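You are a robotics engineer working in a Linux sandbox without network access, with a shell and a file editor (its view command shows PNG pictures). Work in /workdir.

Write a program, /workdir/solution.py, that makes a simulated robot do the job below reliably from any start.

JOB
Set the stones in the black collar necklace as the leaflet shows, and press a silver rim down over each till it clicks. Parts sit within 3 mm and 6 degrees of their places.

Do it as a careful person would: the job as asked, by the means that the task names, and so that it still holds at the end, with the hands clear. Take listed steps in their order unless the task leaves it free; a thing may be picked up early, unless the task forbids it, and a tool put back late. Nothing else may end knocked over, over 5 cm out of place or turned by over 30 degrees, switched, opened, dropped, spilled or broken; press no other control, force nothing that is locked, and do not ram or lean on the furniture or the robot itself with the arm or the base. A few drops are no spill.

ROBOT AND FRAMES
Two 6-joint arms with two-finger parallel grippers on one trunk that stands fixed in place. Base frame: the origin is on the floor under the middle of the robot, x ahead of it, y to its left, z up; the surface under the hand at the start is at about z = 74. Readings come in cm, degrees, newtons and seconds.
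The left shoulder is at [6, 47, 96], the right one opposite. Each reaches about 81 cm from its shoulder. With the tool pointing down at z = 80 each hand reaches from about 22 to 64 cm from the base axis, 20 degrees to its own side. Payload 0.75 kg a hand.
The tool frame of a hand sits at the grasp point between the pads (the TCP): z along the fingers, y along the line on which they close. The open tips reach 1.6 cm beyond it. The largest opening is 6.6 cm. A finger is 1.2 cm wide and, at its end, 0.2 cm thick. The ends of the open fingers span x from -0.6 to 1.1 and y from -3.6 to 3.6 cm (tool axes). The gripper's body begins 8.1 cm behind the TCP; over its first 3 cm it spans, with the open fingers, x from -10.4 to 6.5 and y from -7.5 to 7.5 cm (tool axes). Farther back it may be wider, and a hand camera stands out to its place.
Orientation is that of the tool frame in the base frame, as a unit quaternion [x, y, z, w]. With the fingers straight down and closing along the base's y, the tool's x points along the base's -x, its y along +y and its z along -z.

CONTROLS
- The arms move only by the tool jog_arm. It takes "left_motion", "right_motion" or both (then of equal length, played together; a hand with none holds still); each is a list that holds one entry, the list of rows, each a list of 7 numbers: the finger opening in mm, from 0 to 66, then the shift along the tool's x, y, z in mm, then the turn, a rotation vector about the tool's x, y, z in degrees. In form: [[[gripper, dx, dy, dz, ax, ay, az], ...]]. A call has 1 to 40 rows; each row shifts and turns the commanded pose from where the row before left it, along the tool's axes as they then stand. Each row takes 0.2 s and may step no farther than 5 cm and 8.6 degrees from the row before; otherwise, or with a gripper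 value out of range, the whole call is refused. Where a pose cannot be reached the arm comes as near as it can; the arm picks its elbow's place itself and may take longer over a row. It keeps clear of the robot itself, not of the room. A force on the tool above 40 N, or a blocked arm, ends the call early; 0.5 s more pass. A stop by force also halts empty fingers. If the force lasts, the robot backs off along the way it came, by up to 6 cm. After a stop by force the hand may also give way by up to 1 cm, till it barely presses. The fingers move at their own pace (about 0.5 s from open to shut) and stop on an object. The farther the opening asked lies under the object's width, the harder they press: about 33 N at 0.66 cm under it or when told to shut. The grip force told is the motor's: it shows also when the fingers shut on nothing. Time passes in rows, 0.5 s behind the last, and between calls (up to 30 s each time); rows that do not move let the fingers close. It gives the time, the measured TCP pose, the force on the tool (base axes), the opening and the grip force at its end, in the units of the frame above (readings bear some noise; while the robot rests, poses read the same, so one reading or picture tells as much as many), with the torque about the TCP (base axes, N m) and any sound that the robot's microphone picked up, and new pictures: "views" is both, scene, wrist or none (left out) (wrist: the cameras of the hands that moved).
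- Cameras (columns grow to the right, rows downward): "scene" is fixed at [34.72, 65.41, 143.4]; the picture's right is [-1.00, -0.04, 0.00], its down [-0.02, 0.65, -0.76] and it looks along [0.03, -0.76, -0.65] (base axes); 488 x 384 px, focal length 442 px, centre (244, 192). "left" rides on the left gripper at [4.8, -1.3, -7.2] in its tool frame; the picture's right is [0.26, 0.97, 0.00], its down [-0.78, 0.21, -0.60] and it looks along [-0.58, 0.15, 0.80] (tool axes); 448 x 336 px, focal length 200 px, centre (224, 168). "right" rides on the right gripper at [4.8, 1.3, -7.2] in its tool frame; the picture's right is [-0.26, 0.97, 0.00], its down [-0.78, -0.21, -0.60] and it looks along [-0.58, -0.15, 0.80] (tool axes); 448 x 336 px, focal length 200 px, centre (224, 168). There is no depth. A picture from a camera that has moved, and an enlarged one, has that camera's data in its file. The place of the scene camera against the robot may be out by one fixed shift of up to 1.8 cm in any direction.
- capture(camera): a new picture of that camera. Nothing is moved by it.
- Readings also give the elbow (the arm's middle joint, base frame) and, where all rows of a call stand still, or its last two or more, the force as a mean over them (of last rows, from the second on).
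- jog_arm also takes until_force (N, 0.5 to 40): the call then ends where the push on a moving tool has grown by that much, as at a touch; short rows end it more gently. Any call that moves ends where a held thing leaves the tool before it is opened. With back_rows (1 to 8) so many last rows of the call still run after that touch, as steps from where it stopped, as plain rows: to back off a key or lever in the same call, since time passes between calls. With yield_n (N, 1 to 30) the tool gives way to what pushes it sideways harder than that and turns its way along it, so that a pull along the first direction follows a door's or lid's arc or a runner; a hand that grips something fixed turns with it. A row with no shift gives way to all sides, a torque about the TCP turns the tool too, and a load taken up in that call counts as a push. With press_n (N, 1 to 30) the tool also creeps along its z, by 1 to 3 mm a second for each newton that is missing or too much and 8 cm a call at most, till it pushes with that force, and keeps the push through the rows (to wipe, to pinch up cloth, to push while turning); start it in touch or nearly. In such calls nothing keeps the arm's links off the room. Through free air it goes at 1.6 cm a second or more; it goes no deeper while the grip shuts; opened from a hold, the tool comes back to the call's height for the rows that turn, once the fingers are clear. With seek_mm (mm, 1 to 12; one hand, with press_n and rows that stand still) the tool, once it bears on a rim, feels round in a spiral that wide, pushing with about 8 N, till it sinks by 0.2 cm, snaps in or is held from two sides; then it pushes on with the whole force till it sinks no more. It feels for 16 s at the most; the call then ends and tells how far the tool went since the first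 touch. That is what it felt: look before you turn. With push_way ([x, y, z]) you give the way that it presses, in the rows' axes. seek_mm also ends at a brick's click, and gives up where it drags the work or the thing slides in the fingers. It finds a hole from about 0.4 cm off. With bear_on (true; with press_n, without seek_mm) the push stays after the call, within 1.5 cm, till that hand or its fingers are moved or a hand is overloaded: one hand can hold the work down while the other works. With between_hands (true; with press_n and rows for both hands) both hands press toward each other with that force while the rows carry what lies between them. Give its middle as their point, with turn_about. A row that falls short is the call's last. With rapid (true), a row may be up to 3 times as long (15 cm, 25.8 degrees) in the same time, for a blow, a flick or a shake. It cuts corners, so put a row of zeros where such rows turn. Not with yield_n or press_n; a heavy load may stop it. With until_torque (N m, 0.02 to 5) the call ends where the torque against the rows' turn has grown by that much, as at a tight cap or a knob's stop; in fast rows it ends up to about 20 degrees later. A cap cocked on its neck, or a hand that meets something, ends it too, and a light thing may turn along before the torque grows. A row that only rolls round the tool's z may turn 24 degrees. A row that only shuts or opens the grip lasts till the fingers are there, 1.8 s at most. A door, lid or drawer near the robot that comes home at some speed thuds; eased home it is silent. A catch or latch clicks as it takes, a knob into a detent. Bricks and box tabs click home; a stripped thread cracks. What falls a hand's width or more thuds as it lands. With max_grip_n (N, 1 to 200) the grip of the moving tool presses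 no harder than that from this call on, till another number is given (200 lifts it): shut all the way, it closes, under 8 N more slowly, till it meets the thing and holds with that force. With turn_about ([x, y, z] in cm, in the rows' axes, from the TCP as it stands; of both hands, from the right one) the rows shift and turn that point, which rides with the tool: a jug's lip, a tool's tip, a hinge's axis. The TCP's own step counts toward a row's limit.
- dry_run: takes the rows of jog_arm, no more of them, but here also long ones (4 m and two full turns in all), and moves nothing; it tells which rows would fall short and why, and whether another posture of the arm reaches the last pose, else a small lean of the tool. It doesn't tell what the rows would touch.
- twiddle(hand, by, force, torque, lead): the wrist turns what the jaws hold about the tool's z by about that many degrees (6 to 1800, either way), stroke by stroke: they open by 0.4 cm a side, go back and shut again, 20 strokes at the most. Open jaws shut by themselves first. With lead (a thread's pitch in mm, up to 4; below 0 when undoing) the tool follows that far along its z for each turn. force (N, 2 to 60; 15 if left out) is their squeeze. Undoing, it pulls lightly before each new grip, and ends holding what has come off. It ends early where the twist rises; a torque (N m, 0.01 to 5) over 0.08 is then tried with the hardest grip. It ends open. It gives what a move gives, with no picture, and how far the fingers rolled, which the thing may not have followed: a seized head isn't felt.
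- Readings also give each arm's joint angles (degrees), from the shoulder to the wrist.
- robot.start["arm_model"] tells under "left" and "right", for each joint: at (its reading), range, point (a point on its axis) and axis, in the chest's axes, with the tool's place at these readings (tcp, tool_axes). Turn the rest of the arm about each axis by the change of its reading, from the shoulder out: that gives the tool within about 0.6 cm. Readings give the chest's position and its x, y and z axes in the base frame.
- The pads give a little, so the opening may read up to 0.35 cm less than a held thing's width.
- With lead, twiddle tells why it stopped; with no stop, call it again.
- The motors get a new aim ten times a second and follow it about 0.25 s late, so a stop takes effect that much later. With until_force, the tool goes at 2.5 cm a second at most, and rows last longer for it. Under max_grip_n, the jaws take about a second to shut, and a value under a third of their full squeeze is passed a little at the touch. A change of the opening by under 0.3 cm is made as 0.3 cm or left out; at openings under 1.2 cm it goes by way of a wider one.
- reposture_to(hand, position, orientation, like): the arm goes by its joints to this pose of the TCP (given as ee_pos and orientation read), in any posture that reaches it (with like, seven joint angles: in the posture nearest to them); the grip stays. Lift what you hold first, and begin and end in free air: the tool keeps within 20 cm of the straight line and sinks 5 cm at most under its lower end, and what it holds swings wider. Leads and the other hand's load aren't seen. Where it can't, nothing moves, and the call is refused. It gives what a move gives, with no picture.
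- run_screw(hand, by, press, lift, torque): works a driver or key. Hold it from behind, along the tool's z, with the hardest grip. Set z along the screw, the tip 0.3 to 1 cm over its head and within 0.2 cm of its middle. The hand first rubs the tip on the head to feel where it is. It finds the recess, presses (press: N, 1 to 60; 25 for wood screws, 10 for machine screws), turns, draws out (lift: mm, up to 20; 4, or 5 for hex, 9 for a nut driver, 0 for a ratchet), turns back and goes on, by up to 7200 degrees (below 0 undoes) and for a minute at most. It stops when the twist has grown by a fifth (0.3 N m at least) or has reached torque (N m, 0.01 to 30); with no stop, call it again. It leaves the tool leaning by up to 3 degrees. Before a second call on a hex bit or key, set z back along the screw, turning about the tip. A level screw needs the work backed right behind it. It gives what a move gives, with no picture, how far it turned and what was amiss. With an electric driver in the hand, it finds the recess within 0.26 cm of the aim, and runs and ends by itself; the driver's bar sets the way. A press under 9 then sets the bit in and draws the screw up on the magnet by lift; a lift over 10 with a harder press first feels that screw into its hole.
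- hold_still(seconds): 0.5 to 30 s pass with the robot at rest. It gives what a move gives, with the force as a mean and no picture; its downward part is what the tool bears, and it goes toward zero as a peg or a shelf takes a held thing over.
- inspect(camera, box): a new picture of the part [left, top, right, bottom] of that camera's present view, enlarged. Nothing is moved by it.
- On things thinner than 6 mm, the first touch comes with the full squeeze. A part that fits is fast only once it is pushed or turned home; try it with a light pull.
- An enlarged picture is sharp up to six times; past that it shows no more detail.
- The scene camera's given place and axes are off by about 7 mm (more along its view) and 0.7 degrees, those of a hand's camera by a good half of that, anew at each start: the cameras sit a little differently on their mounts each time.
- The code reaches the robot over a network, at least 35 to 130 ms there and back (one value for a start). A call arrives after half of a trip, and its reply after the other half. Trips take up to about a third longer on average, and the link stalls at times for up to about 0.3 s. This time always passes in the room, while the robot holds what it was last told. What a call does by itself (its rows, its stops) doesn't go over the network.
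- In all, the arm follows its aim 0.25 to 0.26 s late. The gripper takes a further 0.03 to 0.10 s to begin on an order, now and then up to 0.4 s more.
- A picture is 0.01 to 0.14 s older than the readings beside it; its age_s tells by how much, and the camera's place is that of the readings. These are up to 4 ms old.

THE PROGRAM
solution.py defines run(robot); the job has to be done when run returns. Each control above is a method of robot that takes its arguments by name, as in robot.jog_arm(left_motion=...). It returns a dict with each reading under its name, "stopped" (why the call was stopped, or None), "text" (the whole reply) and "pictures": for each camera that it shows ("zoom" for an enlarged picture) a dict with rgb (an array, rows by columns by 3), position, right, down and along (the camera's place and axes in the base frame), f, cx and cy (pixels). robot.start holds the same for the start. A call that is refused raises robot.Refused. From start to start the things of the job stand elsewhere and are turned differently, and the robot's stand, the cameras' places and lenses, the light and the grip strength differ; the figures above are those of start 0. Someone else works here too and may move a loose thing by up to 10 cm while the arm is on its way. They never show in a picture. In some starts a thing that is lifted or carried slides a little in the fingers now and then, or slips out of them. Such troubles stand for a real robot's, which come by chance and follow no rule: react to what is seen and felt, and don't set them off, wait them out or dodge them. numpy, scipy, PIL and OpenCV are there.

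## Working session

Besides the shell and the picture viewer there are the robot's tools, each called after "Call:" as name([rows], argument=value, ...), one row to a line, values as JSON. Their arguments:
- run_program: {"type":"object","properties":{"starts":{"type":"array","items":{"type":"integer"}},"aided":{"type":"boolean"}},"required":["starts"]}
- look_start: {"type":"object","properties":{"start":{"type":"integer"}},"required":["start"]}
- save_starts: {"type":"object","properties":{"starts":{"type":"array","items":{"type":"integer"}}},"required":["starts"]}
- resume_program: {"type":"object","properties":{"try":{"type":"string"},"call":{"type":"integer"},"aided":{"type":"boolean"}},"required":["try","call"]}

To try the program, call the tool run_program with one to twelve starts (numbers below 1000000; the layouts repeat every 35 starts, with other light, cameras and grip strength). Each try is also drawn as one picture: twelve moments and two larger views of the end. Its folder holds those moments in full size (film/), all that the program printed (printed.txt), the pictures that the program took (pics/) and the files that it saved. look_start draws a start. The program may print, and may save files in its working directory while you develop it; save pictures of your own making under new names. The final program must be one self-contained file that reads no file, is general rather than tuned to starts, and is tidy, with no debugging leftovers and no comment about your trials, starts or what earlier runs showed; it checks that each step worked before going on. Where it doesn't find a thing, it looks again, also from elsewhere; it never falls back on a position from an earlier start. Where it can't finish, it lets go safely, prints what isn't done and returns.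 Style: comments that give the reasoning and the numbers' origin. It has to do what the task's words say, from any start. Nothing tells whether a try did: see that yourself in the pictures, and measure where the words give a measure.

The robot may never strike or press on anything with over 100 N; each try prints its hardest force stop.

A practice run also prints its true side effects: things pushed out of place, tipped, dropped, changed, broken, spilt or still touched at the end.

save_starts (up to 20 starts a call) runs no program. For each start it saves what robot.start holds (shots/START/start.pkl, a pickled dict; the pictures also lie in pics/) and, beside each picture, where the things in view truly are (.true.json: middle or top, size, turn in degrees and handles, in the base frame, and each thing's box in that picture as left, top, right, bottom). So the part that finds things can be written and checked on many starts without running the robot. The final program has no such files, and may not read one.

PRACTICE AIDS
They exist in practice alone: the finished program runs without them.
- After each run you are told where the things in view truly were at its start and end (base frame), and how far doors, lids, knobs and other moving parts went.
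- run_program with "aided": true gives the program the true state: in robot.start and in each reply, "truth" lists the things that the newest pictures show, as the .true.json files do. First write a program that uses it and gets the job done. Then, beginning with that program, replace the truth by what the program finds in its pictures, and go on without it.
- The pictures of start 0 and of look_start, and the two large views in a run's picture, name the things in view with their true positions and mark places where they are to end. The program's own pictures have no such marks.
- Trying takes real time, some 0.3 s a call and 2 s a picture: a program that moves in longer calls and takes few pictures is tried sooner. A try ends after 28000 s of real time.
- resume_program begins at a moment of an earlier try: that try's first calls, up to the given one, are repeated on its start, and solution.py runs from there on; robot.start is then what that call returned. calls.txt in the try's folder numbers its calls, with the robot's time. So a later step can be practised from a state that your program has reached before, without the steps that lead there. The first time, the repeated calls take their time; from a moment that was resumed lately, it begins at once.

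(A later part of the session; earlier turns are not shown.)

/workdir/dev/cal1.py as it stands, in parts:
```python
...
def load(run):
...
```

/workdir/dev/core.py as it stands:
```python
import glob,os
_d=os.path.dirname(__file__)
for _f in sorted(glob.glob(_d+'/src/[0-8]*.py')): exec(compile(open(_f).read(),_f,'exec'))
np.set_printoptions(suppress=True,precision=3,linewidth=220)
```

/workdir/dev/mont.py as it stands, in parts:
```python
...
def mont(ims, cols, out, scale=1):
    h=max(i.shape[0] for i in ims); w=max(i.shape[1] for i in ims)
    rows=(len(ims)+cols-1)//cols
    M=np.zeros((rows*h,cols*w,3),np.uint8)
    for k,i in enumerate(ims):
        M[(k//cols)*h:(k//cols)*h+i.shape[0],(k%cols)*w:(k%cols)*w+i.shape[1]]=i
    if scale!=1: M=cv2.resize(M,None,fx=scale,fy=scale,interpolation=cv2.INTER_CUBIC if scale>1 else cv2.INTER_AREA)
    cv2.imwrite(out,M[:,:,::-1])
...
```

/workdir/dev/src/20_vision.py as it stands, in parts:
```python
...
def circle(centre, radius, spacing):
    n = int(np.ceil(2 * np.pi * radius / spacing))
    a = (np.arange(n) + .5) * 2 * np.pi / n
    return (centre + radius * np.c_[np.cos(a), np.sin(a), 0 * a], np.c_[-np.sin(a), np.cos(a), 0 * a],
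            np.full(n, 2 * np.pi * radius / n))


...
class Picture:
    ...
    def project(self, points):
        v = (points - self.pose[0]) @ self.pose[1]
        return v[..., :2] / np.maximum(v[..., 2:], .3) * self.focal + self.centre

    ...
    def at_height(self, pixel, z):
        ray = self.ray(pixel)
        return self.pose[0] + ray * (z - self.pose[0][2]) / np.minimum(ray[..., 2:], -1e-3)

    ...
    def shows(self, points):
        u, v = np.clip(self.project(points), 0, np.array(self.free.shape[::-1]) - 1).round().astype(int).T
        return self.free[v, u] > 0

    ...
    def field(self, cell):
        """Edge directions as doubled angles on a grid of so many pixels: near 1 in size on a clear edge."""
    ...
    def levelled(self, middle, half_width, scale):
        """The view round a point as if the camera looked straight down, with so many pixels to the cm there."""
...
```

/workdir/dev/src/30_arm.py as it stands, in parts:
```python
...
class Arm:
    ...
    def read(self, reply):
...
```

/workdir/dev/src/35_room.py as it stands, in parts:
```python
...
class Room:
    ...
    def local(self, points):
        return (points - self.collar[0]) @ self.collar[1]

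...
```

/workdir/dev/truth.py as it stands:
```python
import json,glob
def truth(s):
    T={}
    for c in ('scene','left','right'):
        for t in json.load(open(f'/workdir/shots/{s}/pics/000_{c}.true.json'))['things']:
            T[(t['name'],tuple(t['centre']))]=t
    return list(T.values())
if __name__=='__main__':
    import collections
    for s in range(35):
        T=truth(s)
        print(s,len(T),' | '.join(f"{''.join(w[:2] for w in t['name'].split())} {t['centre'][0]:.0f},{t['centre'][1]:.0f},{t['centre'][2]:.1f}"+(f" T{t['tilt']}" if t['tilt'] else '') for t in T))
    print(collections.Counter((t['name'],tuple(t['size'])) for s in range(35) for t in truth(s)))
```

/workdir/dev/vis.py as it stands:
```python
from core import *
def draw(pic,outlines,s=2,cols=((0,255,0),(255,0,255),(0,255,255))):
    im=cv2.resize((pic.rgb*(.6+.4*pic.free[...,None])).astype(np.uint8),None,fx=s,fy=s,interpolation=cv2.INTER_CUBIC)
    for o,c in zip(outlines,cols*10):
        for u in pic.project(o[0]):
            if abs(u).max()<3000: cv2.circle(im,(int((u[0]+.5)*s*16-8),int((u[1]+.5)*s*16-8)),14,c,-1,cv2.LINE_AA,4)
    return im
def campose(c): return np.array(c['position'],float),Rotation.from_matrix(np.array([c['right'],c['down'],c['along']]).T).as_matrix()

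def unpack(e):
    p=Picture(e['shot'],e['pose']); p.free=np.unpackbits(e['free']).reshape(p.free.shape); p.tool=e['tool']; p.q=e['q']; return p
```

View /workdir/start0/pics/000_scene.png

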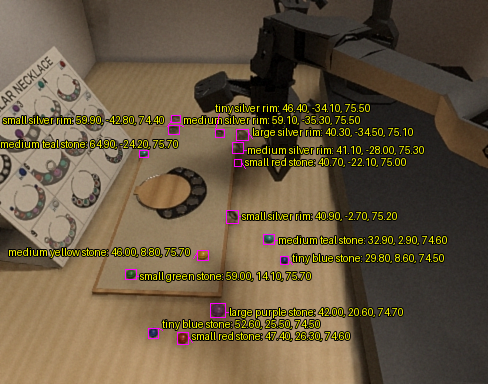

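View /workdir/dev/scenes0.png

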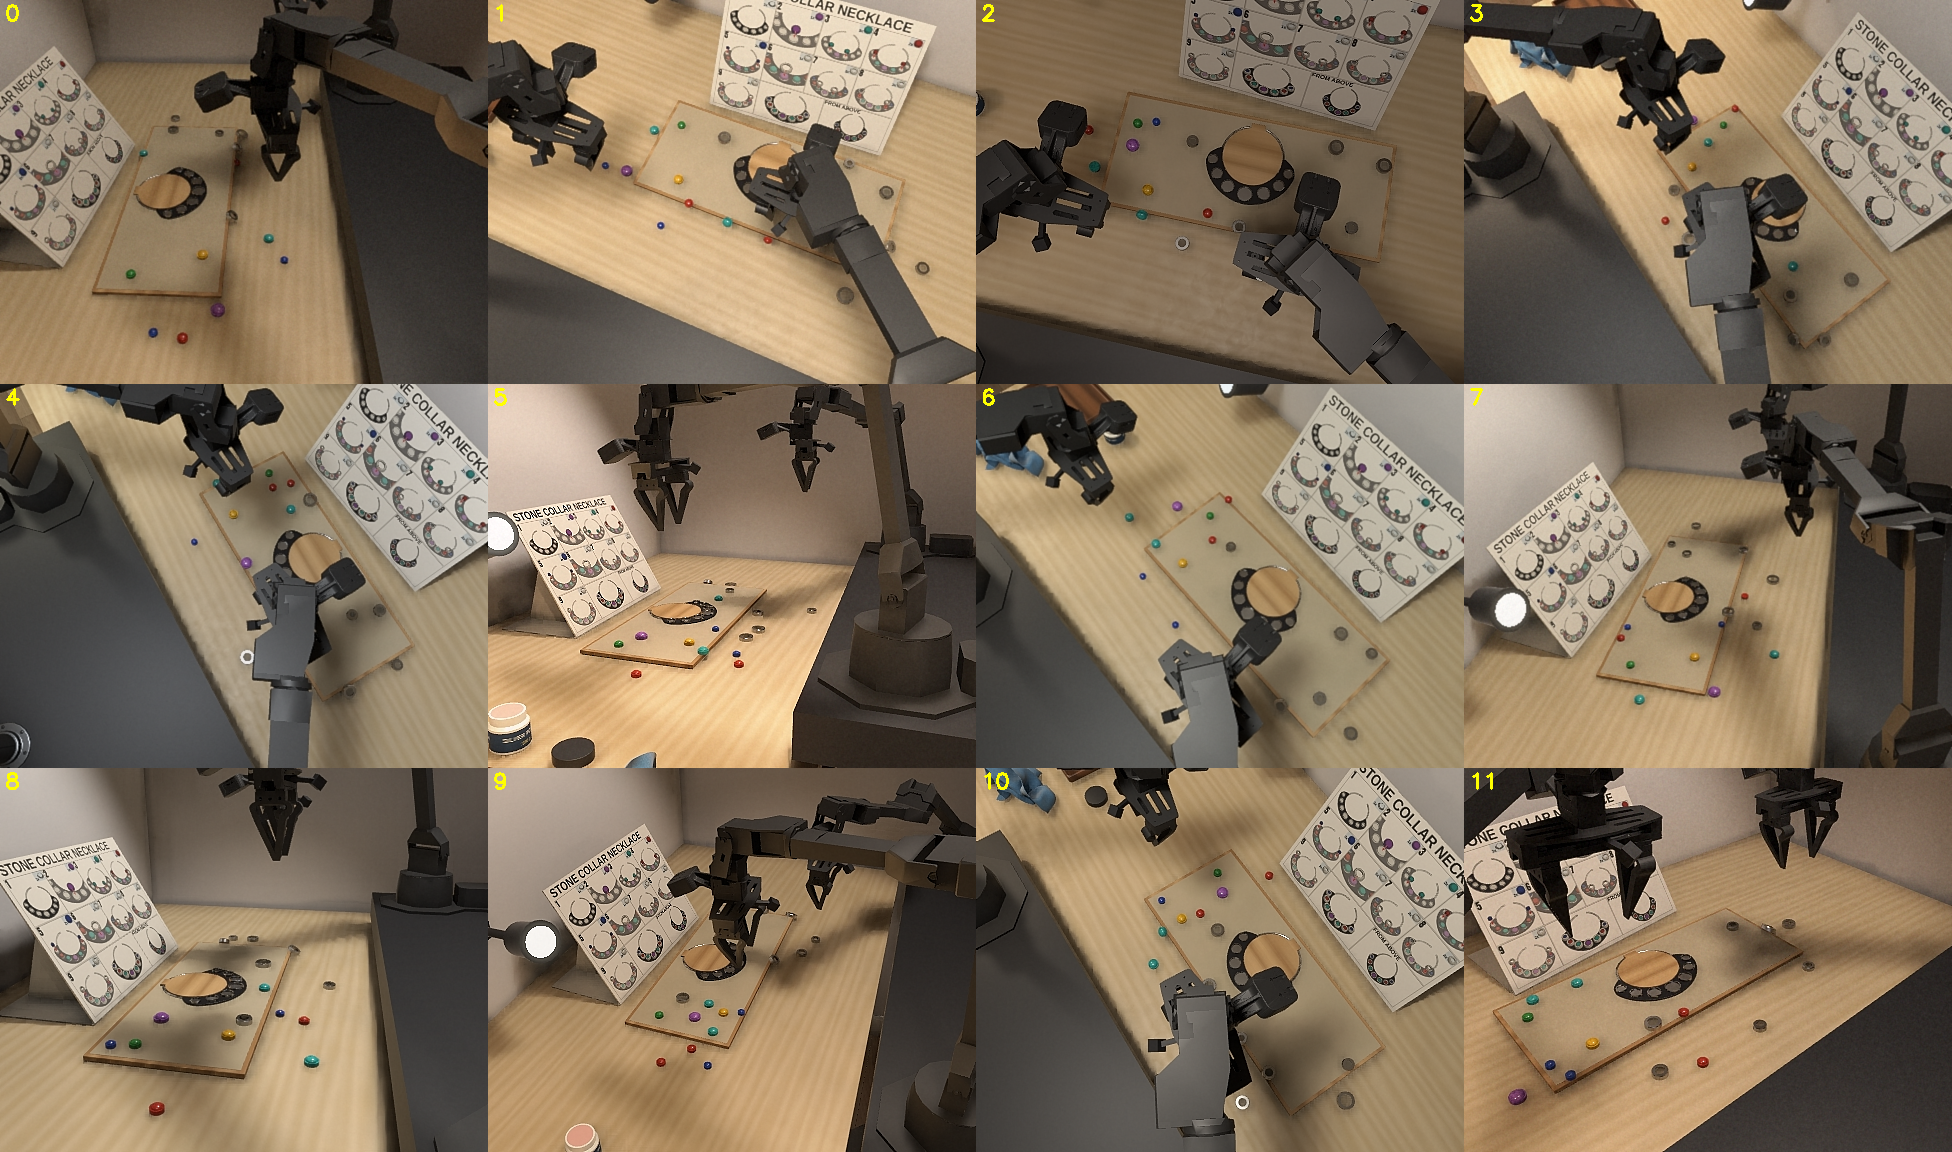

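```bash
cd /workdir/dev; python3 truth.py | cut -c1-420 | head -36; cat ../shots/0/pics/000_scene.true.json | head -c 900; echo; grep -n "tile" x12.py | cut -c1-300
```

```text
0 16 lapust 42,21,74.7 | metest 33,3,74.6 | metest 65,-24,75.7 | smrest 47,26,74.6 | smrest 41,-22,75.0 T55 | tiblst 53,26,74.5 | tiblst 30,9,74.5 | lasiri 40,-34,75.1 T23 | mesiri 41,-28,75.3 T44 | mesiri 59,-35,75.5 | smsiri 60,-43,74.4 | smsiri 41,-3,75.2 T39 | tisiri 46,-34,75.5 | tisiri 32,-38,74.4 | meyest 46,9,75.7 | smgrst 59,14,75.7
1 16 lapust 44,21,74.7 | metest 41,-5,75.2 T54 | metest 56,20,74.6 | smrest 42,4,75.7 | smrest 40,-14,75.0 T90 | tiblst 43,26,74.5 | tiblst 35,8,74.5 | lasiri 36,-33,74.4 | mesiri 60,-35,75.5 | mesiri 60,4,75.5 | smsiri 47,-46,74.4 | smsiri 49,-39,75.1 T36 | tisiri 64,-25,75.5 | tisiri 45,-25,75.5 | blcone 55,-10,75.5 | costbo 54,-10,74.8
2 16 lapust 54,24,75.8 | metest 48,30,74.6 T180 | metest 41,19,75.2 T54 | smrest 44,6,75.7 | smrest 56,34,74.6 | tiblst 40,27,74.5 T180 | tiblst 60,20,75.6 | lasiri 35,-6,74.4 | mesiri 60,-26,75.5 | mesiri 62,-16,75.5 | smsiri 42,-0,75.5 | smsiri 37,10,74.4 | tisiri 58,12,75.5 | tisiri 47,-22,75.5 | meyest 46,19,75.7 | blcone 55,0,75.5
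3 16 lapust 49,35,74.7 | metest 48,27,75.7 | metest 45,-9,75.7 | smrest 28,16,74.6 | smrest 59,31,75.7 | tiblst 31,-5,74.5 | tiblst 36,2,74.9 T58 | lasiri 30,10,74.4 | mesiri 53,-18,75.5 | mesiri 41,-13,75.5 | smsiri 41,-24,75.1 T31 | smsiri 34,22,74.4 | tisiri 33,-12,74.4 | tisiri 36,-20,75.1 T42 | meyest 41,24,75.7 | blcone 50,5,75.5
4 16 lapust 38,12,75.8 | metest 54,18,75.7 | metest 42,33,75.7 | smrest 57,24,75.7 | smrest 53,25,75.7 | tiblst 51,37,74.5 | tiblst 30,23,74.5 | lasiri 59,18,75.5 | mesiri 42,-24,75.1 T29 | mesiri 27,-7,74.4 | smsiri 33,-14,74.4 | smsiri 58,-13,75.5 | tisiri 52,-10,75.5 | tisiri 55,-24,74.4 | meyest 41,24,75.7 | blcone 50,5,75.5
5 16 lapust 57,24,75.8 | metest 42,27,75.7 | metest 51,-8,75.7 | smrest 50,39,74.6 | smrest 34,29,74.6 | tiblst 44,15,75.6 | tiblst 36,24,74.5 | lasiri 53,-26,74.4 | mesiri 36,9,74.4 | mesiri 37,15,74.4 | smsiri 39,-2,74.4 | smsiri 59,-24,75.2 T38 | tisiri 50,-16,75.5 | tisiri 26,-8,74.4 | meyest 46,24,75.7 | smgrst 59,29,75.7
6 16 lapust 55,37,74.7 | metest 44,42,74.6 | metest 44,32,75.7 | smrest 65,30,75.7 | smrest 55,24,75.7 | tiblst 37,28,74.5 | tiblst 36,14,74.5 | lasiri 36,-1,74.4 | mesiri 41,-14,75.2 T35 | mesiri 61,-12,75.5 | smsiri 48,-18,75.5 | smsiri 48,-28,74.4 | tisiri 57,20,75.5 | tisiri 63,-19,75.5 | meyest 46,24,75.7 | smgrst 59,29,75.7
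7 16 lapust 40,26,74.7 | metest 29,13,74.6 | metest 54,32,74.6 | smrest 39,-5,74.6 T180 | smrest 64,17,75.7 | tiblst 64,13,75.6 | tiblst 42,7,75.6 | lasiri 33,-14,74.4 | mesiri 42,2,75.5 | mesiri 59,-36,74.4 | smsiri 58,-19,75.5 | smsiri 42,-24,75.5 | tisiri 63,-23,75.5 | tisiri 34,5,74.4 | meyest 46,19,75.7 | blcone 55,0,75.5
8 16 lapust 53,10,75.8 | metest 39,-6,75.7 | metest 28,17,74.6 | smrest 46,32,74.6 | smrest 30,4,74.6 | tiblst 35,2,74.5 | tiblst 58,20,75.6 | lasiri 41,-19,75.5 | mesiri 48,-40,74.4 | mesiri 36,-30,75.2 T32 | smsiri 54,-34,75.2 T39 | smsiri 40,8,75.5 | tisiri 53,-39,74.4 | tisiri 27,-12,74.4 | meyest 41,14,75.7 | blcone 50,-5,75.5
9 16 lapust 56,27,75.8 | metest 51,30,75.7 | metest 55,22,75.7 | smrest 58,41,74.6 | smrest 54,35,74.6 | tiblst 47,22,75.6 | tiblst 49,39,74.5 | lasiri 47,-23,75.1 T25 | mesiri 62,22,75.5 | smsiri 46,0,75.2 T38 | smsiri 40,-6,74.4 | tisiri 38,-14,74.4 | tisiri 68,-17,75.5 | blcone 60,5,75.5 | meyest 51,24,75.7 | costbo 58,5,74.8
10 16 lapust 52,24,75.8 | metest 30,18,74.6 | metest 36,24,75.2 T48 | smrest 64,22,74.6 | smrest 45,23,75.7 | tiblst 40,30,75.6 | tiblst 32,13,74.5 | lasiri 47,-27,74.4 | mesiri 38,8,75.5 | mesiri 46,17,75.5 | smsiri 30,-16,74.4 | smsiri 38,-14,75.5 | tisiri 52,-21,75.5 | tisiri 37,-5,75.5 | meyest 41,24,75.7 | smgrst 54,29,75.7
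11 16 lapust 45,28,74.7 | metest 63,16,75.7 | metest 62,8,75.7 | smrest 32,2,74.6 | smrest 42,-2,75.7 | tiblst 46,21,75.6 | tiblst 42,20,75.6 | lasiri 52,-34,75.3 T32 | mesiri 44,4,75.5 | mesiri 51,-39,74.4 | smsiri 58,-28,75.5 | smsiri 35,8,74.4 | tisiri 32,-11,74.4 | tisiri 38,-30,74.4 | meyest 46,14,75.7 | blcone 55,-5,75.5
12 16 lapust 55,16,75.8 | metest 42,-8,75.7 | metest 60,12,75.7 | smrest 64,16,75.7 | smrest 28,14,74.6 | tiblst 39,8,74.5 T167 | tiblst 43,33,74.5 | lasiri 44,-20,75.5 | mesiri 48,-28,75.3 T39 | mesiri 63,-23,75.5 | smsiri 36,-15,74.4 | smsiri 41,4,75.2 T40 | tisiri 46,-15,75.5 | tisiri 39,-4,74.4 T180 | blcone 55,0,75.5 | meyest 46,19,75.7
13 16 lapust 52,36,74.7 | metest 26,29,74.6 | metest 48,-8,75.7 | smrest 64,25,75.7 | smrest 49,42,74.6 | tiblst 43,-13,75.6 | tiblst 36,19,74.5 | lasiri 37,0,74.4 | mesiri 61,-23,75.5 | mesiri 59,-8,75.5 | smsiri 36,-13,74.4 | smsiri 44,-19,75.5 | tisiri 56,-27,74.4 | tisiri 59,-14,75.5 | meyest 46,24,75.7 | blcone 55,5,75.5
14 16 lapust 45,29,74.7 | metest 40,25,75.7 | metest 31,20,74.6 | smrest 40,34,74.6 | smrest 28,4,74.6 | tiblst 59,18,75.6 | tiblst 26,14,74.5 | lasiri 36,-14,75.1 T25 | mesiri 38,-2,75.5 | mesiri 45,-26,75.5 | smsiri 47,-16,75.5 | smsiri 59,-23,75.5 | tisiri 38,-7,75.5 | tisiri 43,-33,74.4 | blcone 50,0,75.5 | costbo 48,0,74.8
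15 16 lapust 51,36,74.7 | metest 34,32,74.6 T180 | metest 58,18,75.7 | smrest 41,18,75.7 | smrest 42,35,74.6 T180 | tiblst 52,25,75.6 | tiblst 53,21,75.6 | lasiri 30,14,74.4 | mesiri 36,12,75.3 T41 | mesiri 41,-22,75.5 | smsiri 29,-2,74.4 | smsiri 46,-8,75.5 | tisiri 54,17,75.5 | tisiri 49,-15,75.5 | meyest 41,24,75.7 | blcone 50,5,75.5
16 16 lapust 33,10,74.7 | metest 32,16,74.6 | metest 59,-20,75.7 | smrest 38,20,75.7 | smrest 26,15,74.6 | tiblst 59,11,75.6 | tiblst 51,19,75.6 | lasiri 40,-37,74.4 | mesiri 36,-13,75.2 T35 | mesiri 36,-3,75.3 T38 | smsiri 34,-25,74.4 | smsiri 59,-36,74.4 | tisiri 50,-18,75.5 | tisiri 54,-18,75.5 | meyest 41,14,75.7 | smgrst 54,19,75.7
17 16 lapust 42,-6,75.8 | metest 45,22,75.7 | metest 42,9,75.7 | smrest 32,16,74.6 | smrest 63,6,75.7 | tiblst 53,23,75.6 | tiblst 60,7,75.6 | lasiri 35,-11,74.4 | mesiri 58,-29,75.5 | mesiri 52,-40,74.4 | smsiri 64,-19,75.5 | smsiri 36,8,74.4 | tisiri 34,-17,74.4 | tisiri 45,-32,75.5 | meyest 46,14,75.7 | blcone 55,-5,75.5
18 16 lapust 69,31,75.8 | metest 38,29,74.6 | metest 39,24,74.6 | smrest 57,26,75.7 | smrest 70,25,75.7 | tiblst 52,19,75.6 | tiblst 48,9,75.6 | lasiri 40,9,74.4 | mesiri 53,-22,75.5 | mesiri 38,0,74.4 | smsiri 46,-4,75.2 T43 | smsiri 52,-17,75.5 | tisiri 61,-15,75.5 | tisiri 58,-27,74.4 | meyest 51,24,75.7 | blcone 60,5,75.5
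19 16 lapust 59,30,75.8 | metest 37,29,75.7 | metest 28,24,74.6 | smrest 52,36,74.6 | smrest 41,40,74.6 | tiblst 59,-12,75.6 | tiblst 43,18,75.6 | lasiri 43,-34,74.4 | mesiri 54,-28,74.4 | mesiri 50,-22,75.5 | smsiri 46,-27,74.4 | smsiri 38,14,75.5 | tisiri 36,-10,75.1 T43 | tisiri 51,-13,75.5 | meyest 41,24,75.7 | blcone 50,5,75.5
20 16 lapust 55,12,75.8 | metest 40,2,75.7 | metest 34,10,74.6 T180 | smrest 49,16,75.7 | smrest 40,25,74.6 T180 | tiblst 34,6,74.5 | tiblst 30,13,74.5 | lasiri 48,-18,75.5 | mesiri 31,-10,74.4 | mesiri 38,-16,75.5 | smsiri 54,-34,75.3 T44 | smsiri 45,-25,75.5 | tisiri 55,-25,75.5 | tisiri 59,-18,75.5 | meyest 41,14,75.7 | smgrst 54,19,75.7
21 16 lapust 64,19,75.8 | metest 53,19,75.7 | metest 64,25,75.7 | smrest 48,29,74.9 T90 | smrest 44,25,75.7 | tiblst 55,23,75.6 | tiblst 30,19,74.5 | lasiri 46,-37,74.4 | mesiri 60,-24,75.5 | mesiri 63,-14,75.5 | smsiri 36,-22,74.4 | smsiri 42,12,75.5 | tisiri 42,1,75.5 | tisiri 32,-29,74.4 | blcone 55,0,75.5 | meyest 46,19,75.7
22 16 lapust 38,21,74.7 | metest 48,32,74.6 | metest 63,20,75.7 | smrest 33,7,74.6 | smrest 54,25,75.7 | tiblst 42,30,74.5 T180 | tiblst 38,14,74.5 | lasiri 42,-29,75.0 T21 | mesiri 34,-7,74.4 | mesiri 53,-24,75.5 | smsiri 62,-27,75.5 | smsiri 58,-14,75.5 | tisiri 38,-19,74.4 | tisiri 49,-32,74.4 | meyest 46,19,75.7 | blcone 55,0,75.5
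23 16 lapust 42,-10,74.7 | metest 52,34,74.6 | metest 41,10,74.6 | smrest 35,19,74.6 | smrest 49,7,75.7 | tiblst 53,-12,75.6 | tiblst 34,10,74.5 | lasiri 52,-28,75.3 T33 | mesiri 64,-19,75.5 | mesiri 44,-22,74.4 | smsiri 65,-31,74.4 | smsiri 58,-24,75.5 | tisiri 64,13,75.5 | tisiri 47,-0,75.5 | meyest 51,19,75.7 | blcone 60,0,75.5
24 16 lapust 54,25,75.8 | metest 29,13,74.6 | metest 36,7,74.6 | smrest 64,24,75.7 | smrest 51,14,75.7 | tiblst 39,20,74.8 T90 | tiblst 34,16,74.5 | lasiri 41,-22,75.2 T29 | mesiri 44,10,75.5 | mesiri 62,-16,75.5 | smsiri 48,-25,75.5 | smsiri 33,-6,74.4 | tisiri 39,-8,74.4 | tisiri 38,-16,74.4 | meyest 46,19,75.7 | blcone 55,0,75.5
25 16 lapust 42,5,75.8 | metest 60,14,75.7 | metest 27,8,74.6 | smrest 63,22,75.7 | smrest 47,32,74.6 | tiblst 60,7,75.6 | tiblst 55,12,75.6 | lasiri 61,-25,75.5 | mesiri 41,-39,74.4 | mesiri 41,-2,75.2 T36 | smsiri 48,-31,75.5 | smsiri 45,-22,75.5 | tisiri 49,-39,74.4 | tisiri 58,-32,75.5 | meyest 46,14,75.7 | blcone 55,-5,75.5
26 16 lapust 40,20,74.7 | metest 50,33,74.6 | metest 28,17,74.6 | smrest 40,-1,74.6 | smrest 63,12,75.7 | tiblst 49,-18,75.6 | tiblst 58,32,74.5 | lasiri 34,-19,74.4 | mesiri 42,-18,75.5 | mesiri 34,9,74.4 | smsiri 56,-18,75.5 | smsiri 43,3,75.5 | tisiri 58,-24,75.5 | tisiri 37,-7,74.4 | blcone 55,0,75.5 | costbo 54,0,74.8
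27 16 lapust 37,12,75.8 | metest 56,19,75.7 | metest 50,26,75.7 | smrest 50,34,74.6 | smrest 45,32,74.6 | tiblst 29,18,74.5 | tiblst 31,13,74.5 | lasiri 35,-13,75.0 T22 | mesiri 32,-6,74.4 | mesiri 30,4,74.4 | smsiri 45,-37,74.4 | smsiri 58,-20,75.5 | tisiri 36,-22,75.1 T39 | tisiri 37,-28,75.1 T42 | meyest 41,19,75.7 | blcone 50,0,75.5
28 16 lapust 42,7,75.8 | metest 42,39,74.6 | metest 43,12,75.7 | smrest 42,30,75.7 | smrest 52,17,75.7 | tiblst 43,20,75.6 | tiblst 45,16,75.6 | lasiri 63,-27,74.4 | mesiri 41,-14,75.2 T34 | mesiri 57,-19,75.5 | smsiri 58,-14,75.5 | smsiri 64,-16,75.5 | tisiri 41,-1,75.1 T38 | tisiri 30,-21,74.4 | meyest 46,24,75.7 | smgrst 59,29,75.7
29 16 lapust 54,34,74.7 | metest 58,-18,75.7 | metest 33,-7,74.6 | smrest 68,28,74.6 | smrest 65,-12,75.7 | tiblst 28,15,74.5 | tiblst 61,20,75.6 | lasiri 63,-23,75.5 | mesiri 54,-24,75.5 | mesiri 44,-9,75.5 | smsiri 41,-1,75.1 T35 | smsiri 62,-33,74.4 | tisiri 32,-13,74.4 | tisiri 47,-18,75.5 | meyest 46,19,75.7 | smgrst 59,24,75.7
30 16 lapust 52,36,74.7 | metest 60,21,75.7 | metest 43,13,74.6 | smrest 60,31,75.7 | smrest 69,25,75.7 | tiblst 35,14,74.5 | tiblst 44,19,74.5 | lasiri 64,-14,75.5 | mesiri 48,-20,75.5 | mesiri 46,-15,75.2 T36 | smsiri 46,-5,75.2 T41 | smsiri 52,19,75.5 | tisiri 43,1,74.4 | tisiri 60,-33,74.4 | blcone 60,5,75.5 | costbo 58,5,74.8
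31 16 lapust 47,23,75.8 | metest 27,14,74.6 | metest 29,26,74.6 | smrest 36,-2,75.1 T57 | smrest 28,-9,74.6 | tiblst 59,-12,75.6 | tiblst 44,35,74.5 | lasiri 28,-28,74.4 | mesiri 51,-39,74.4 | mesiri 59,14,75.5 | smsiri 31,-13,74.4 | smsiri 50,-32,74.4 | tisiri 43,-30,74.4 T180 | tisiri 37,-18,75.5 | meyest 41,19,75.7 | smgrst 54,24,75.7
32 16 lapust 39,3,75.8 | metest 29,-27,74.6 | metest 59,12,75.7 | smrest 47,22,74.6 | smrest 35,19,74.6 | tiblst 28,-20,74.5 | tiblst 40,15,75.6 | lasiri 37,-33,75.5 | mesiri 55,-30,75.5 | mesiri 55,-35,75.5 | smsiri 43,-29,75.5 | smsiri 59,-22,75.5 | tisiri 49,-45,74.4 | tisiri 38,-15,75.5 | meyest 41,9,75.7 | blcone 50,-10,75.5
33 16 lapust 45,18,75.8 | metest 54,18,75.7 | metest 34,10,74.6 T180 | smrest 50,38,74.6 | smrest 37,2,75.7 | tiblst 59,18,75.6 | tiblst 47,35,74.5 T180 | lasiri 56,-21,75.5 | mesiri 30,-5,74.4 | mesiri 39,-21,75.5 | smsiri 43,-13,75.5 | smsiri 32,17,74.4 | tisiri 54,-30,74.4 | tisiri 28,-12,74.4 | meyest 41,24,75.7 | smgrst 54,29,75.7
34 16 lapust 44,35,74.7 | metest 50,-7,75.7 | metest 52,37,74.6 | smrest 32,24,74.6 | smrest 39,25,74.6 | tiblst 48,-11,75.6 | tiblst 45,11,75.6 | lasiri 55,-24,75.1 T25 | mesiri 60,-22,75.5 | mesiri 41,-18,75.2 T35 | smsiri 51,-15,75.5 | smsiri 33,-2,74.4 | tisiri 60,-9,75.5 | tisiri 49,-24,75.1 T36 | blcone 55,5,75.5 | meyest 46,24,75.7
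Counter({('medium teal stone', (2.2, 2.2, 1.2)): 70, ('small red stone', (1.9, 1.9, 1.2)): 70, ('tiny blue stone', (1.6, 1.6, 1.1)): 70, ('small silver rim', (2.7, 2.7, 0.9)): 70, ('tiny silver rim', (2.4, 2.4, 0.9)): 70, ('medium silver rim', (3.0, 3.0, 0.9)): 69, ('large purple stone', (2.6, 2.6, 1.3)): 35, ('large silver rim', (3.4, 3.4, 0.9)): 35, ('medium yellow stone', (2.2, 2.2, 1.2)): 31, ('black collar neckl
{"time_s": 0.0, "things": [{"name": "large purple stone", "centre": [42.0, 20.6, 74.7], "size": [2.6, 2.6, 1.3], "yaw": 83.0, "tilt": 0, "foot_top_z": [74.0, 75.3], "box": [210, 303, 225, 317]}, {"name": "medium teal stone", "centre": [32.9, 2.9, 74.6], "size": [2.2, 2.2, 1.2], "yaw": -73.0, "tilt": 0, "foot_top_z": [74.0, 75.2], "box": [263, 234, 274, 244]}, {"name": "medium teal stone", "centre": [64.9, -24.2, 75.7], "size": [2.2, 2.2, 1.2], "yaw": 17.0, "tilt": 0, "foot_top_z": [75.1, 76.3], "box": [139, 150, 148, 157]}, {"name": "small red stone", "centre": [47.4, 26.3, 74.6], "size": [1.9, 1.9, 1.2], "yaw": -172.0, "tilt": 0, "foot_top_z": [74.0, 75.2], "box": [177, 332, 188, 344]}, {"name": "small red stone", "centre": [40.7, -22.1, 75.0], "size": [1.9, 1.9, 1.2], "yaw": 139.0, "tilt": 55, "foot_top_z": [73.7, 76.4], "box": [234, 159, 241, 166]}, {"name": "tiny blue stone", "centre
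38:                keep('tile',a,a.look(pt,11,.15),pt=pt,collar=room.collar)
```

```bash
cd /workdir/dev; cat > a1.py <<'E'
import pickle,sys
from vis import *
from mont import mont
L=pickle.load(open(f'../runs/016_start{sys.argv[1]}/log.pkl','rb'))
T=[e for e in L if e['tag']=='tile']
print(len(T),T[0].keys(),T[0]['shot']['f'])
mont([draw(unpack(e),[],1) for e in T],4,'m.png',1)
E
python3 a1.py 12; cat mont.py
```

```text
18 dict_keys(['tag', 'side', 'shot', 'pose', 'free', 'tool', 'q', 'width', 'pt', 'collar']) 434.0
import sys, pickle, cv2, numpy as np
def mont(ims, cols, out, scale=1):
    h=max(i.shape[0] for i in ims); w=max(i.shape[1] for i in ims)
    rows=(len(ims)+cols-1)//cols
    M=np.zeros((rows*h,cols*w,3),np.uint8)
    for k,i in enumerate(ims):
        M[(k//cols)*h:(k//cols)*h+i.shape[0],(k%cols)*w:(k%cols)*w+i.shape[1]]=i
    if scale!=1: M=cv2.resize(M,None,fx=scale,fy=scale,interpolation=cv2.INTER_CUBIC if scale>1 else cv2.INTER_AREA)
    cv2.imwrite(out,M[:,:,::-1])
if __name__=='__main__':
    for g in range(3):
        ims=[]
        for s in range(g*12,min(35,g*12+12)):
            d=pickle.load(open(f'shots/{s}/start.pkl','rb'))
            im=d['pictures']['scene']['rgb'].copy()
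            cv2.putText(im,str(s),(5,20),0,0.7,(255,255,0),2)
            ims.append(im)
        mont(ims,4,f'dev/scenes{g}.png')
```

View /workdir/dev/m.png

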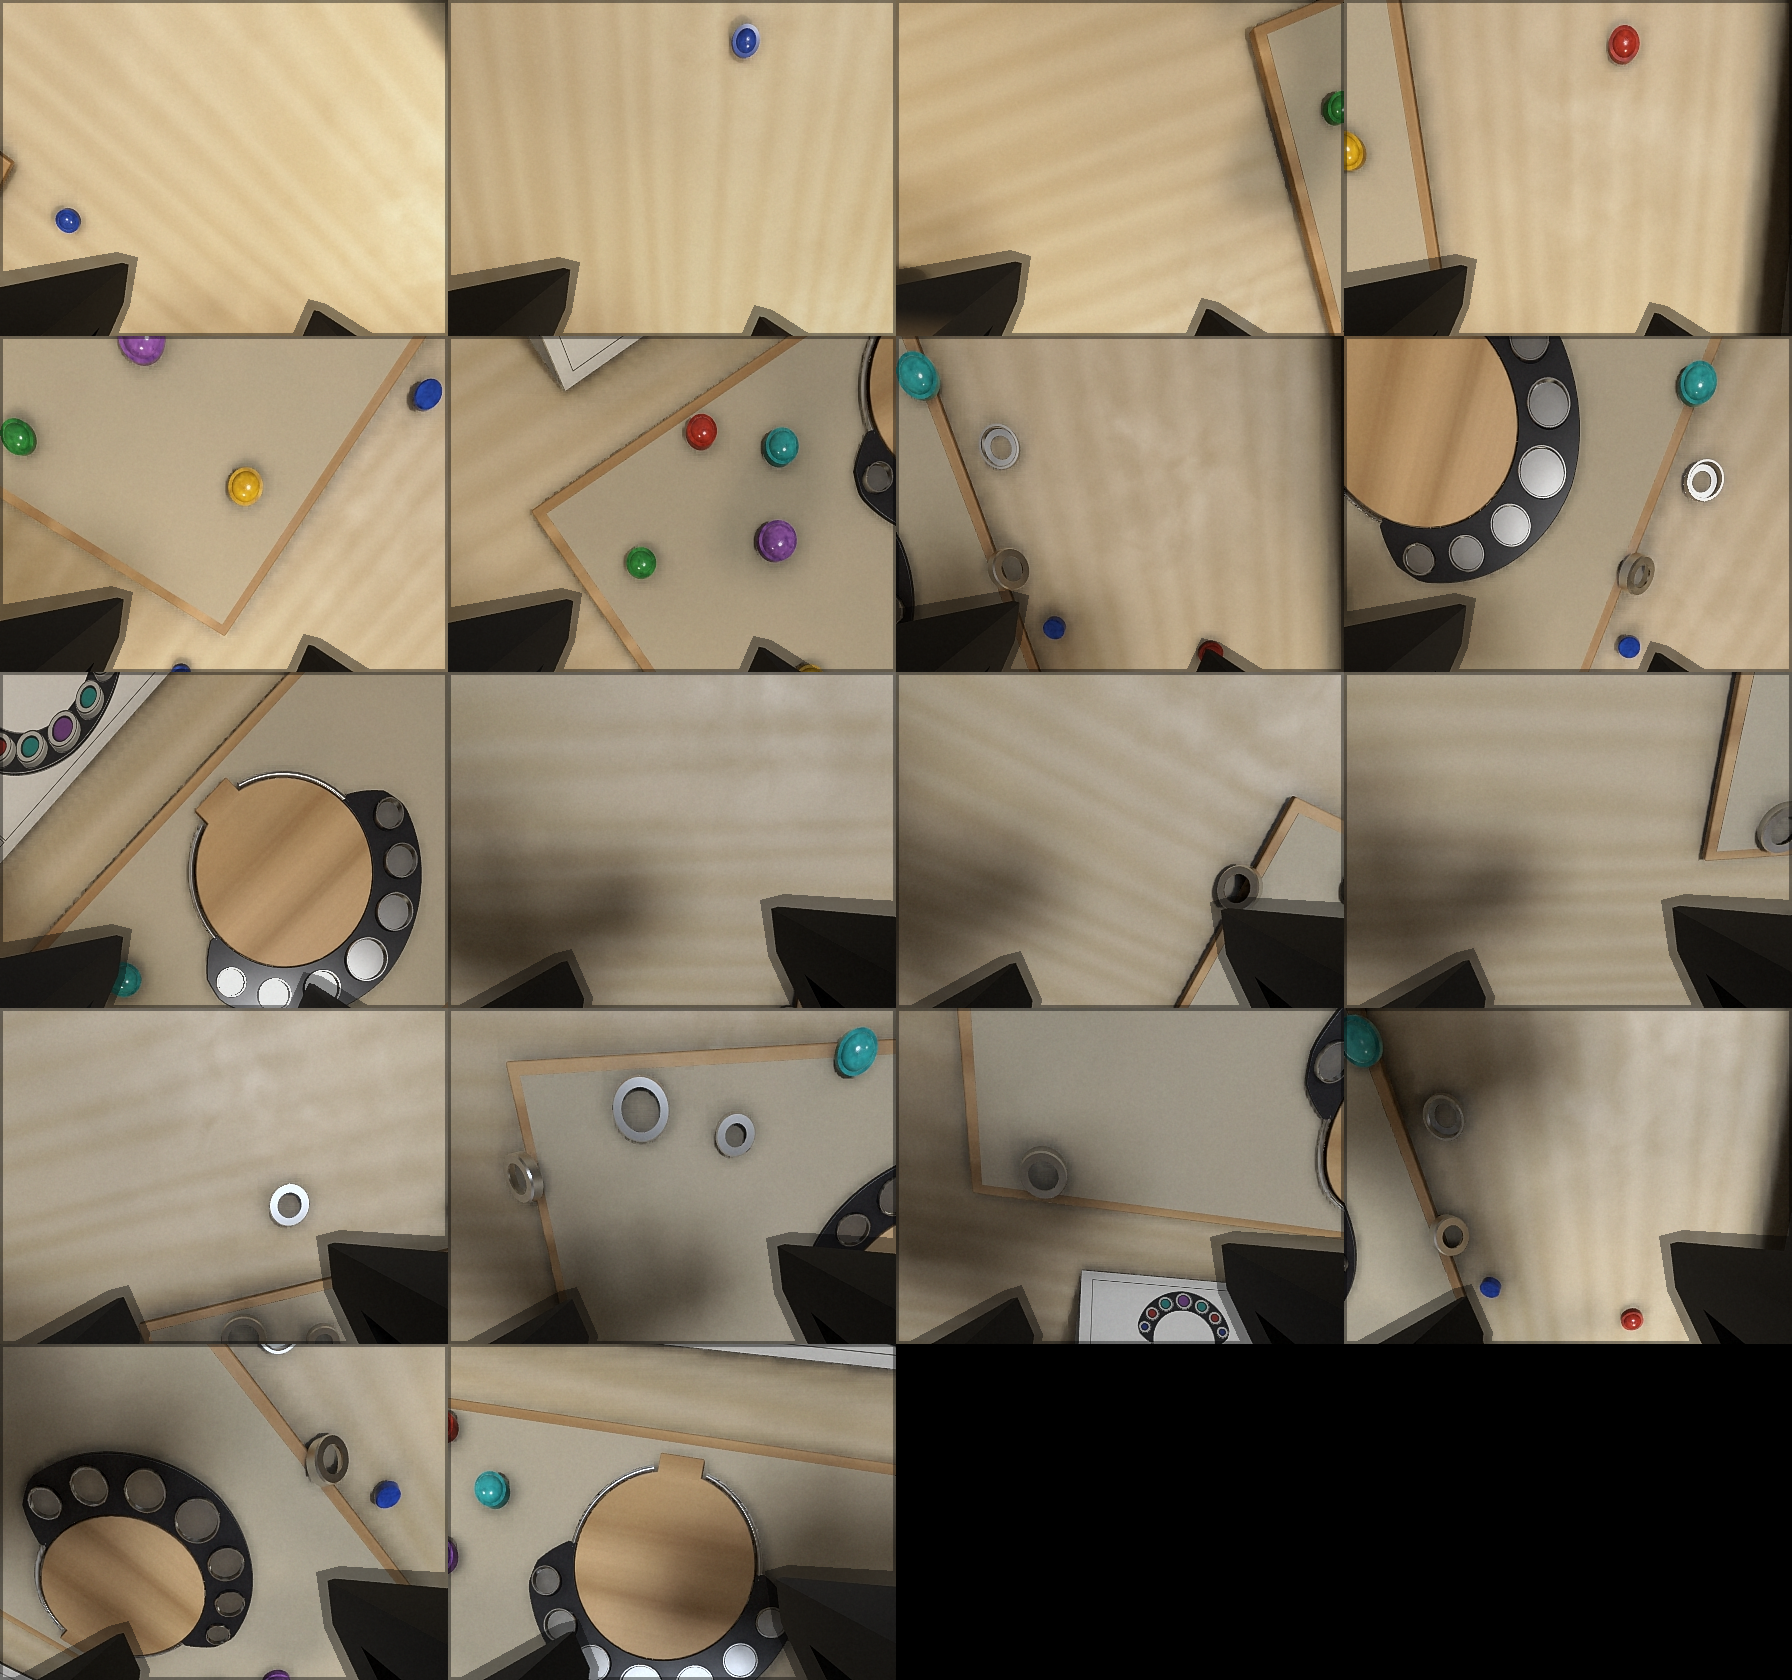

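```bash
cd /workdir/dev; sed -n 28,45p x12.py | cut -c1-400; cat t7.py | head -30
```

```text
        travel(a,room,park(a))
    return arms,room
def run(robot):
    arms,room=setup(robot); P('t',arms[1].reply['time'])
    for a in arms:
        m=MIRROR[a.side]
        for y in ((38,19,0) if m<0 else (-38,-19,0)):
            for x in (32,47,62):
                pt=np.array([x,y,75.]); q,poses,sight,cost=views(a,room,pt,32,4)
                cost=cost+.5*effort(q,a.q)+(angle_between(sight,-UP)/25)**2; k=cost.argmin(); travel(a,room,poses[k])
                keep('tile',a,a.look(pt,11,.15),pt=pt,collar=room.collar)
        travel(a,room,park(a))
    P('t',arms[1].reply['time'])
    pickle.dump(LOG,open('log.pkl','wb'))
from vis import *
import pickle,re,sys
from mont import mont
d='../runs/020_start%s'%sys.argv[1]
L=pickle.load(open(d+'/log.pkl','rb')); L2=[e for e in L if e['tag']!='collar']
K={k.name:k for k in RIMS+STONES}
T={}
for l in open(d+'/out.txt'):
    m=re.match(r' +(\d+) (\w+) .*\(\[([-\d., ]+)\], (\d+)\)',l)
    if m: T[int(m[1])]=(m[2],eval(m[3]))
col=[e for e in L if e['tag']=='collar'][-1]['fit']; col=(col[0],turn(2,rotation_vector(col[1])[2])); ims=[]
for n,e in enumerate(L2,1):
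    if n in T and T[n][0] in('near','down'):
        p=unpack(e); k=K[e['kind']]
        f=refit(p,k,e['fit'],.2,[.6,.6,.6,2,2,2]); p.block(k.hull(f.pose,.05))
        best=max((align(p,collar_at,p.slide(collar_at,[(col[0]+dz*UP,col[1])],1.5,2)[0][1],[.6,.6,.6,.7,.7,.7],(8,5,3,2,2)) for dz in(-.6,-.3,0,.3,.6)),key=lambda f:f.matched)
        sd=np.sqrt(np.diag(np.linalg.inv(best.information+np.diag(1/np.square([.6,.6,.6,.7,.7,.7])))))
        loc=relative(best.pose,f.pose)[0]
        print(n,T[n][0],k.name[:12],'true %.2f'%(T[n][1][2]-k.height/2-75.5),'seen %.2f'%(loc[2]-.4),'part dz %.2f'%(f.pose[0]-e['fit'][0])[2],'collar dz %.2f'%(best.pose[0]-col[0])[2],'m %.2f'%(best.matched/best.length),'sd',sd[2].round(2),rotation_vector(best.pose[1]).round(1))
        if T[n][0]=='down': ims.append(draw(p,[collar_at(best.pose),k.outline(f.pose,p.pose[0])],2))
mont(ims[:4],2,'m.png',1)
```

```bash
cd /workdir/dev; cat > a2.py <<'E'
import pickle,sys,time
from vis import *
from mont import mont
from truth import truth
SC=12
def roundness(level):
    f=level.field(1)
    n=int(1.9*SC); y,x=np.mgrid[-n:n+1,-n:n+1]/SC; r=np.hypot(x,y)+1e-9
    w=((r>.5)&(r<1.8))/r
    a=np.arctan2(y,x)
    rad=np.dstack([np.cos(2*a),np.sin(2*a)])
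    parts=[]
    for k in range(4):
        sect=w*np.maximum(np.cos(2*(a-k*np.pi/4)),0)**2
        parts.append(sum(cv2.filter2D(f[...,c].astype(np.float32),-1,(rad[...,c]*sect).astype(np.float32)) for c in range(2))/sect.sum())
    return np.min(parts,0)
rows=[]; ims=[]
for s in (12,1,21,31,0,24):
    L=pickle.load(open(f'../runs/016_start{s}/log.pkl','rb')); T=[t for t in truth(s) if 'rim' in t['name'] or 'stone' in t['name'][-5:]]
    for e in L:
        if e['tag']!='tile': continue
        p=unpack(e); room=Room(e['collar']); mid=np.r_[e['pt'][:2],room.collar[0][2]]
        lv=p.levelled(mid,22,SC); R=roundness(lv)
        pk=np.argwhere((R==cv2.dilate(R,np.ones((25,25))))&(R>.02))[:,::-1]
        hit=set(); im=lv.rgb.copy()
        for u in pk:
            w=lv.at_height(u,mid[2]); 
            if np.linalg.norm(room.local(w)[:2])<11 or room.local(w)[0]>9.5 or w[0]<22: continue
            d=[np.linalg.norm(lv.project(np.array(t['centre']))-u)/SC for t in T]; i=int(np.argmin(d))
            lab=T[i]['name'][-3:]+('T' if T[i]['tilt']>5 else '') if d[i]<2 else 'none'
            if d[i]<2: hit.add(i)
            rows.append((lab,R[u[1],u[0]],d[i],s,w))
        for i,t in enumerate(T):
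            c=np.array(t['centre'])
            if i not in hit and 'rim' in t['name'] and p.shows(circle(c,2.2,.5)[0]).all(): print('miss',s,t['name'],c,t['tilt'])
for lab in ('rim','rimT','one','oneT','none'):
    v=np.sort([r[1] for r in rows if r[0]==lab]); print(lab,len(v),v[:12].round(2) if lab!='none' else v[-25:].round(2),np.median(v),'d',np.percentile([r[2] for r in rows if r[0]==lab],[50,90]))
E
python3 a2.py
```

```text
rim 76 [0.02 0.03 0.03 0.05 0.08 0.08 0.1  0.1  0.12 0.14 0.14 0.15] 0.31253747551828037 d [0.468 0.802]
rimT 26 [0.03 0.08 0.1  0.11 0.15 0.15 0.16 0.17 0.17 0.19 0.2  0.2 ] 0.21365551061217652 d [0.419 1.024]
one 101 [0.03 0.03 0.03 0.03 0.04 0.05 0.07 0.08 0.09 0.09 0.09 0.11] 0.2866238840855492 d [0.561 1.066]
oneT 22 [0.04 0.06 0.07 0.08 0.1  0.11 0.12 0.13 0.13 0.13 0.15 0.16] 0.1529332746270008 d [0.714 0.988]
none 699 [0.1  0.1  0.1  0.11 0.11 0.11 0.11 0.11 0.12 0.12 0.13 0.14 0.17 0.19 0.21 0.23 0.25 0.26 0.26 0.29 0.29 0.33 0.35 0.35 0.36] 0.031997097257809554 d [ 6.341 15.936]
```

```bash
cd /workdir/dev; cat > a3.py <<'E'
exec(open('a2.py').read().split('rows=[]')[0])
pos=[]; neg=[]
def crop(lv,u,txt):
    im=cv2.getRectSubPix(lv.rgb,(72,72),(float(u[0]),float(u[1]))); im=cv2.resize(im,None,fx=2,fy=2,interpolation=cv2.INTER_CUBIC); cv2.putText(im,txt,(2,12),0,.45,(255,0,0),1); return im
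for s in (12,1,21,31,0,24):
    L=pickle.load(open(f'../runs/016_start{s}/log.pkl','rb')); T=[t for t in truth(s) if 'rim' in t['name'] or 'stone' in t['name'][-5:]]
    for e in L:
        if e['tag']!='tile': continue
        p=unpack(e); room=Room(e['collar']); mid=np.r_[e['pt'][:2],room.collar[0][2]]
        lv=p.levelled(mid,22,SC); R=roundness(lv)
        pk=np.argwhere((R==cv2.dilate(R,np.ones((37,37))))&(R>.02))[:,::-1]
        best={}
        for u in pk:
            w=lv.at_height(u,mid[2]); 
            if np.linalg.norm(room.local(w)[:2])<11 or room.local(w)[0]>9.5 or w[0]<22: continue
            d=[np.linalg.norm(lv.project(np.array(t['centre']))-u)/SC for t in T]; i=int(np.argmin(d)); v=R[u[1],u[0]]
            if d[i]<2.5: 
                if 'rim' in T[i]['name'] and p.shows(circle(np.array(T[i]['centre']),2.2,.5)[0]).all(): pos.append((v,crop(lv,u,'%.2f %d'%(v,s))))
            else: neg.append((v,crop(lv,u,'%.2f %d %.0f,%.0f'%(v,s,*w[:2]))))
pos.sort(key=lambda x:x[0]); neg.sort(key=lambda x:-x[0]); print(len(pos))
mont([x[1] for x in pos[:24]+neg[:36]],12,'m.png',1)
E
python3 a3.py
```

```text
59
```

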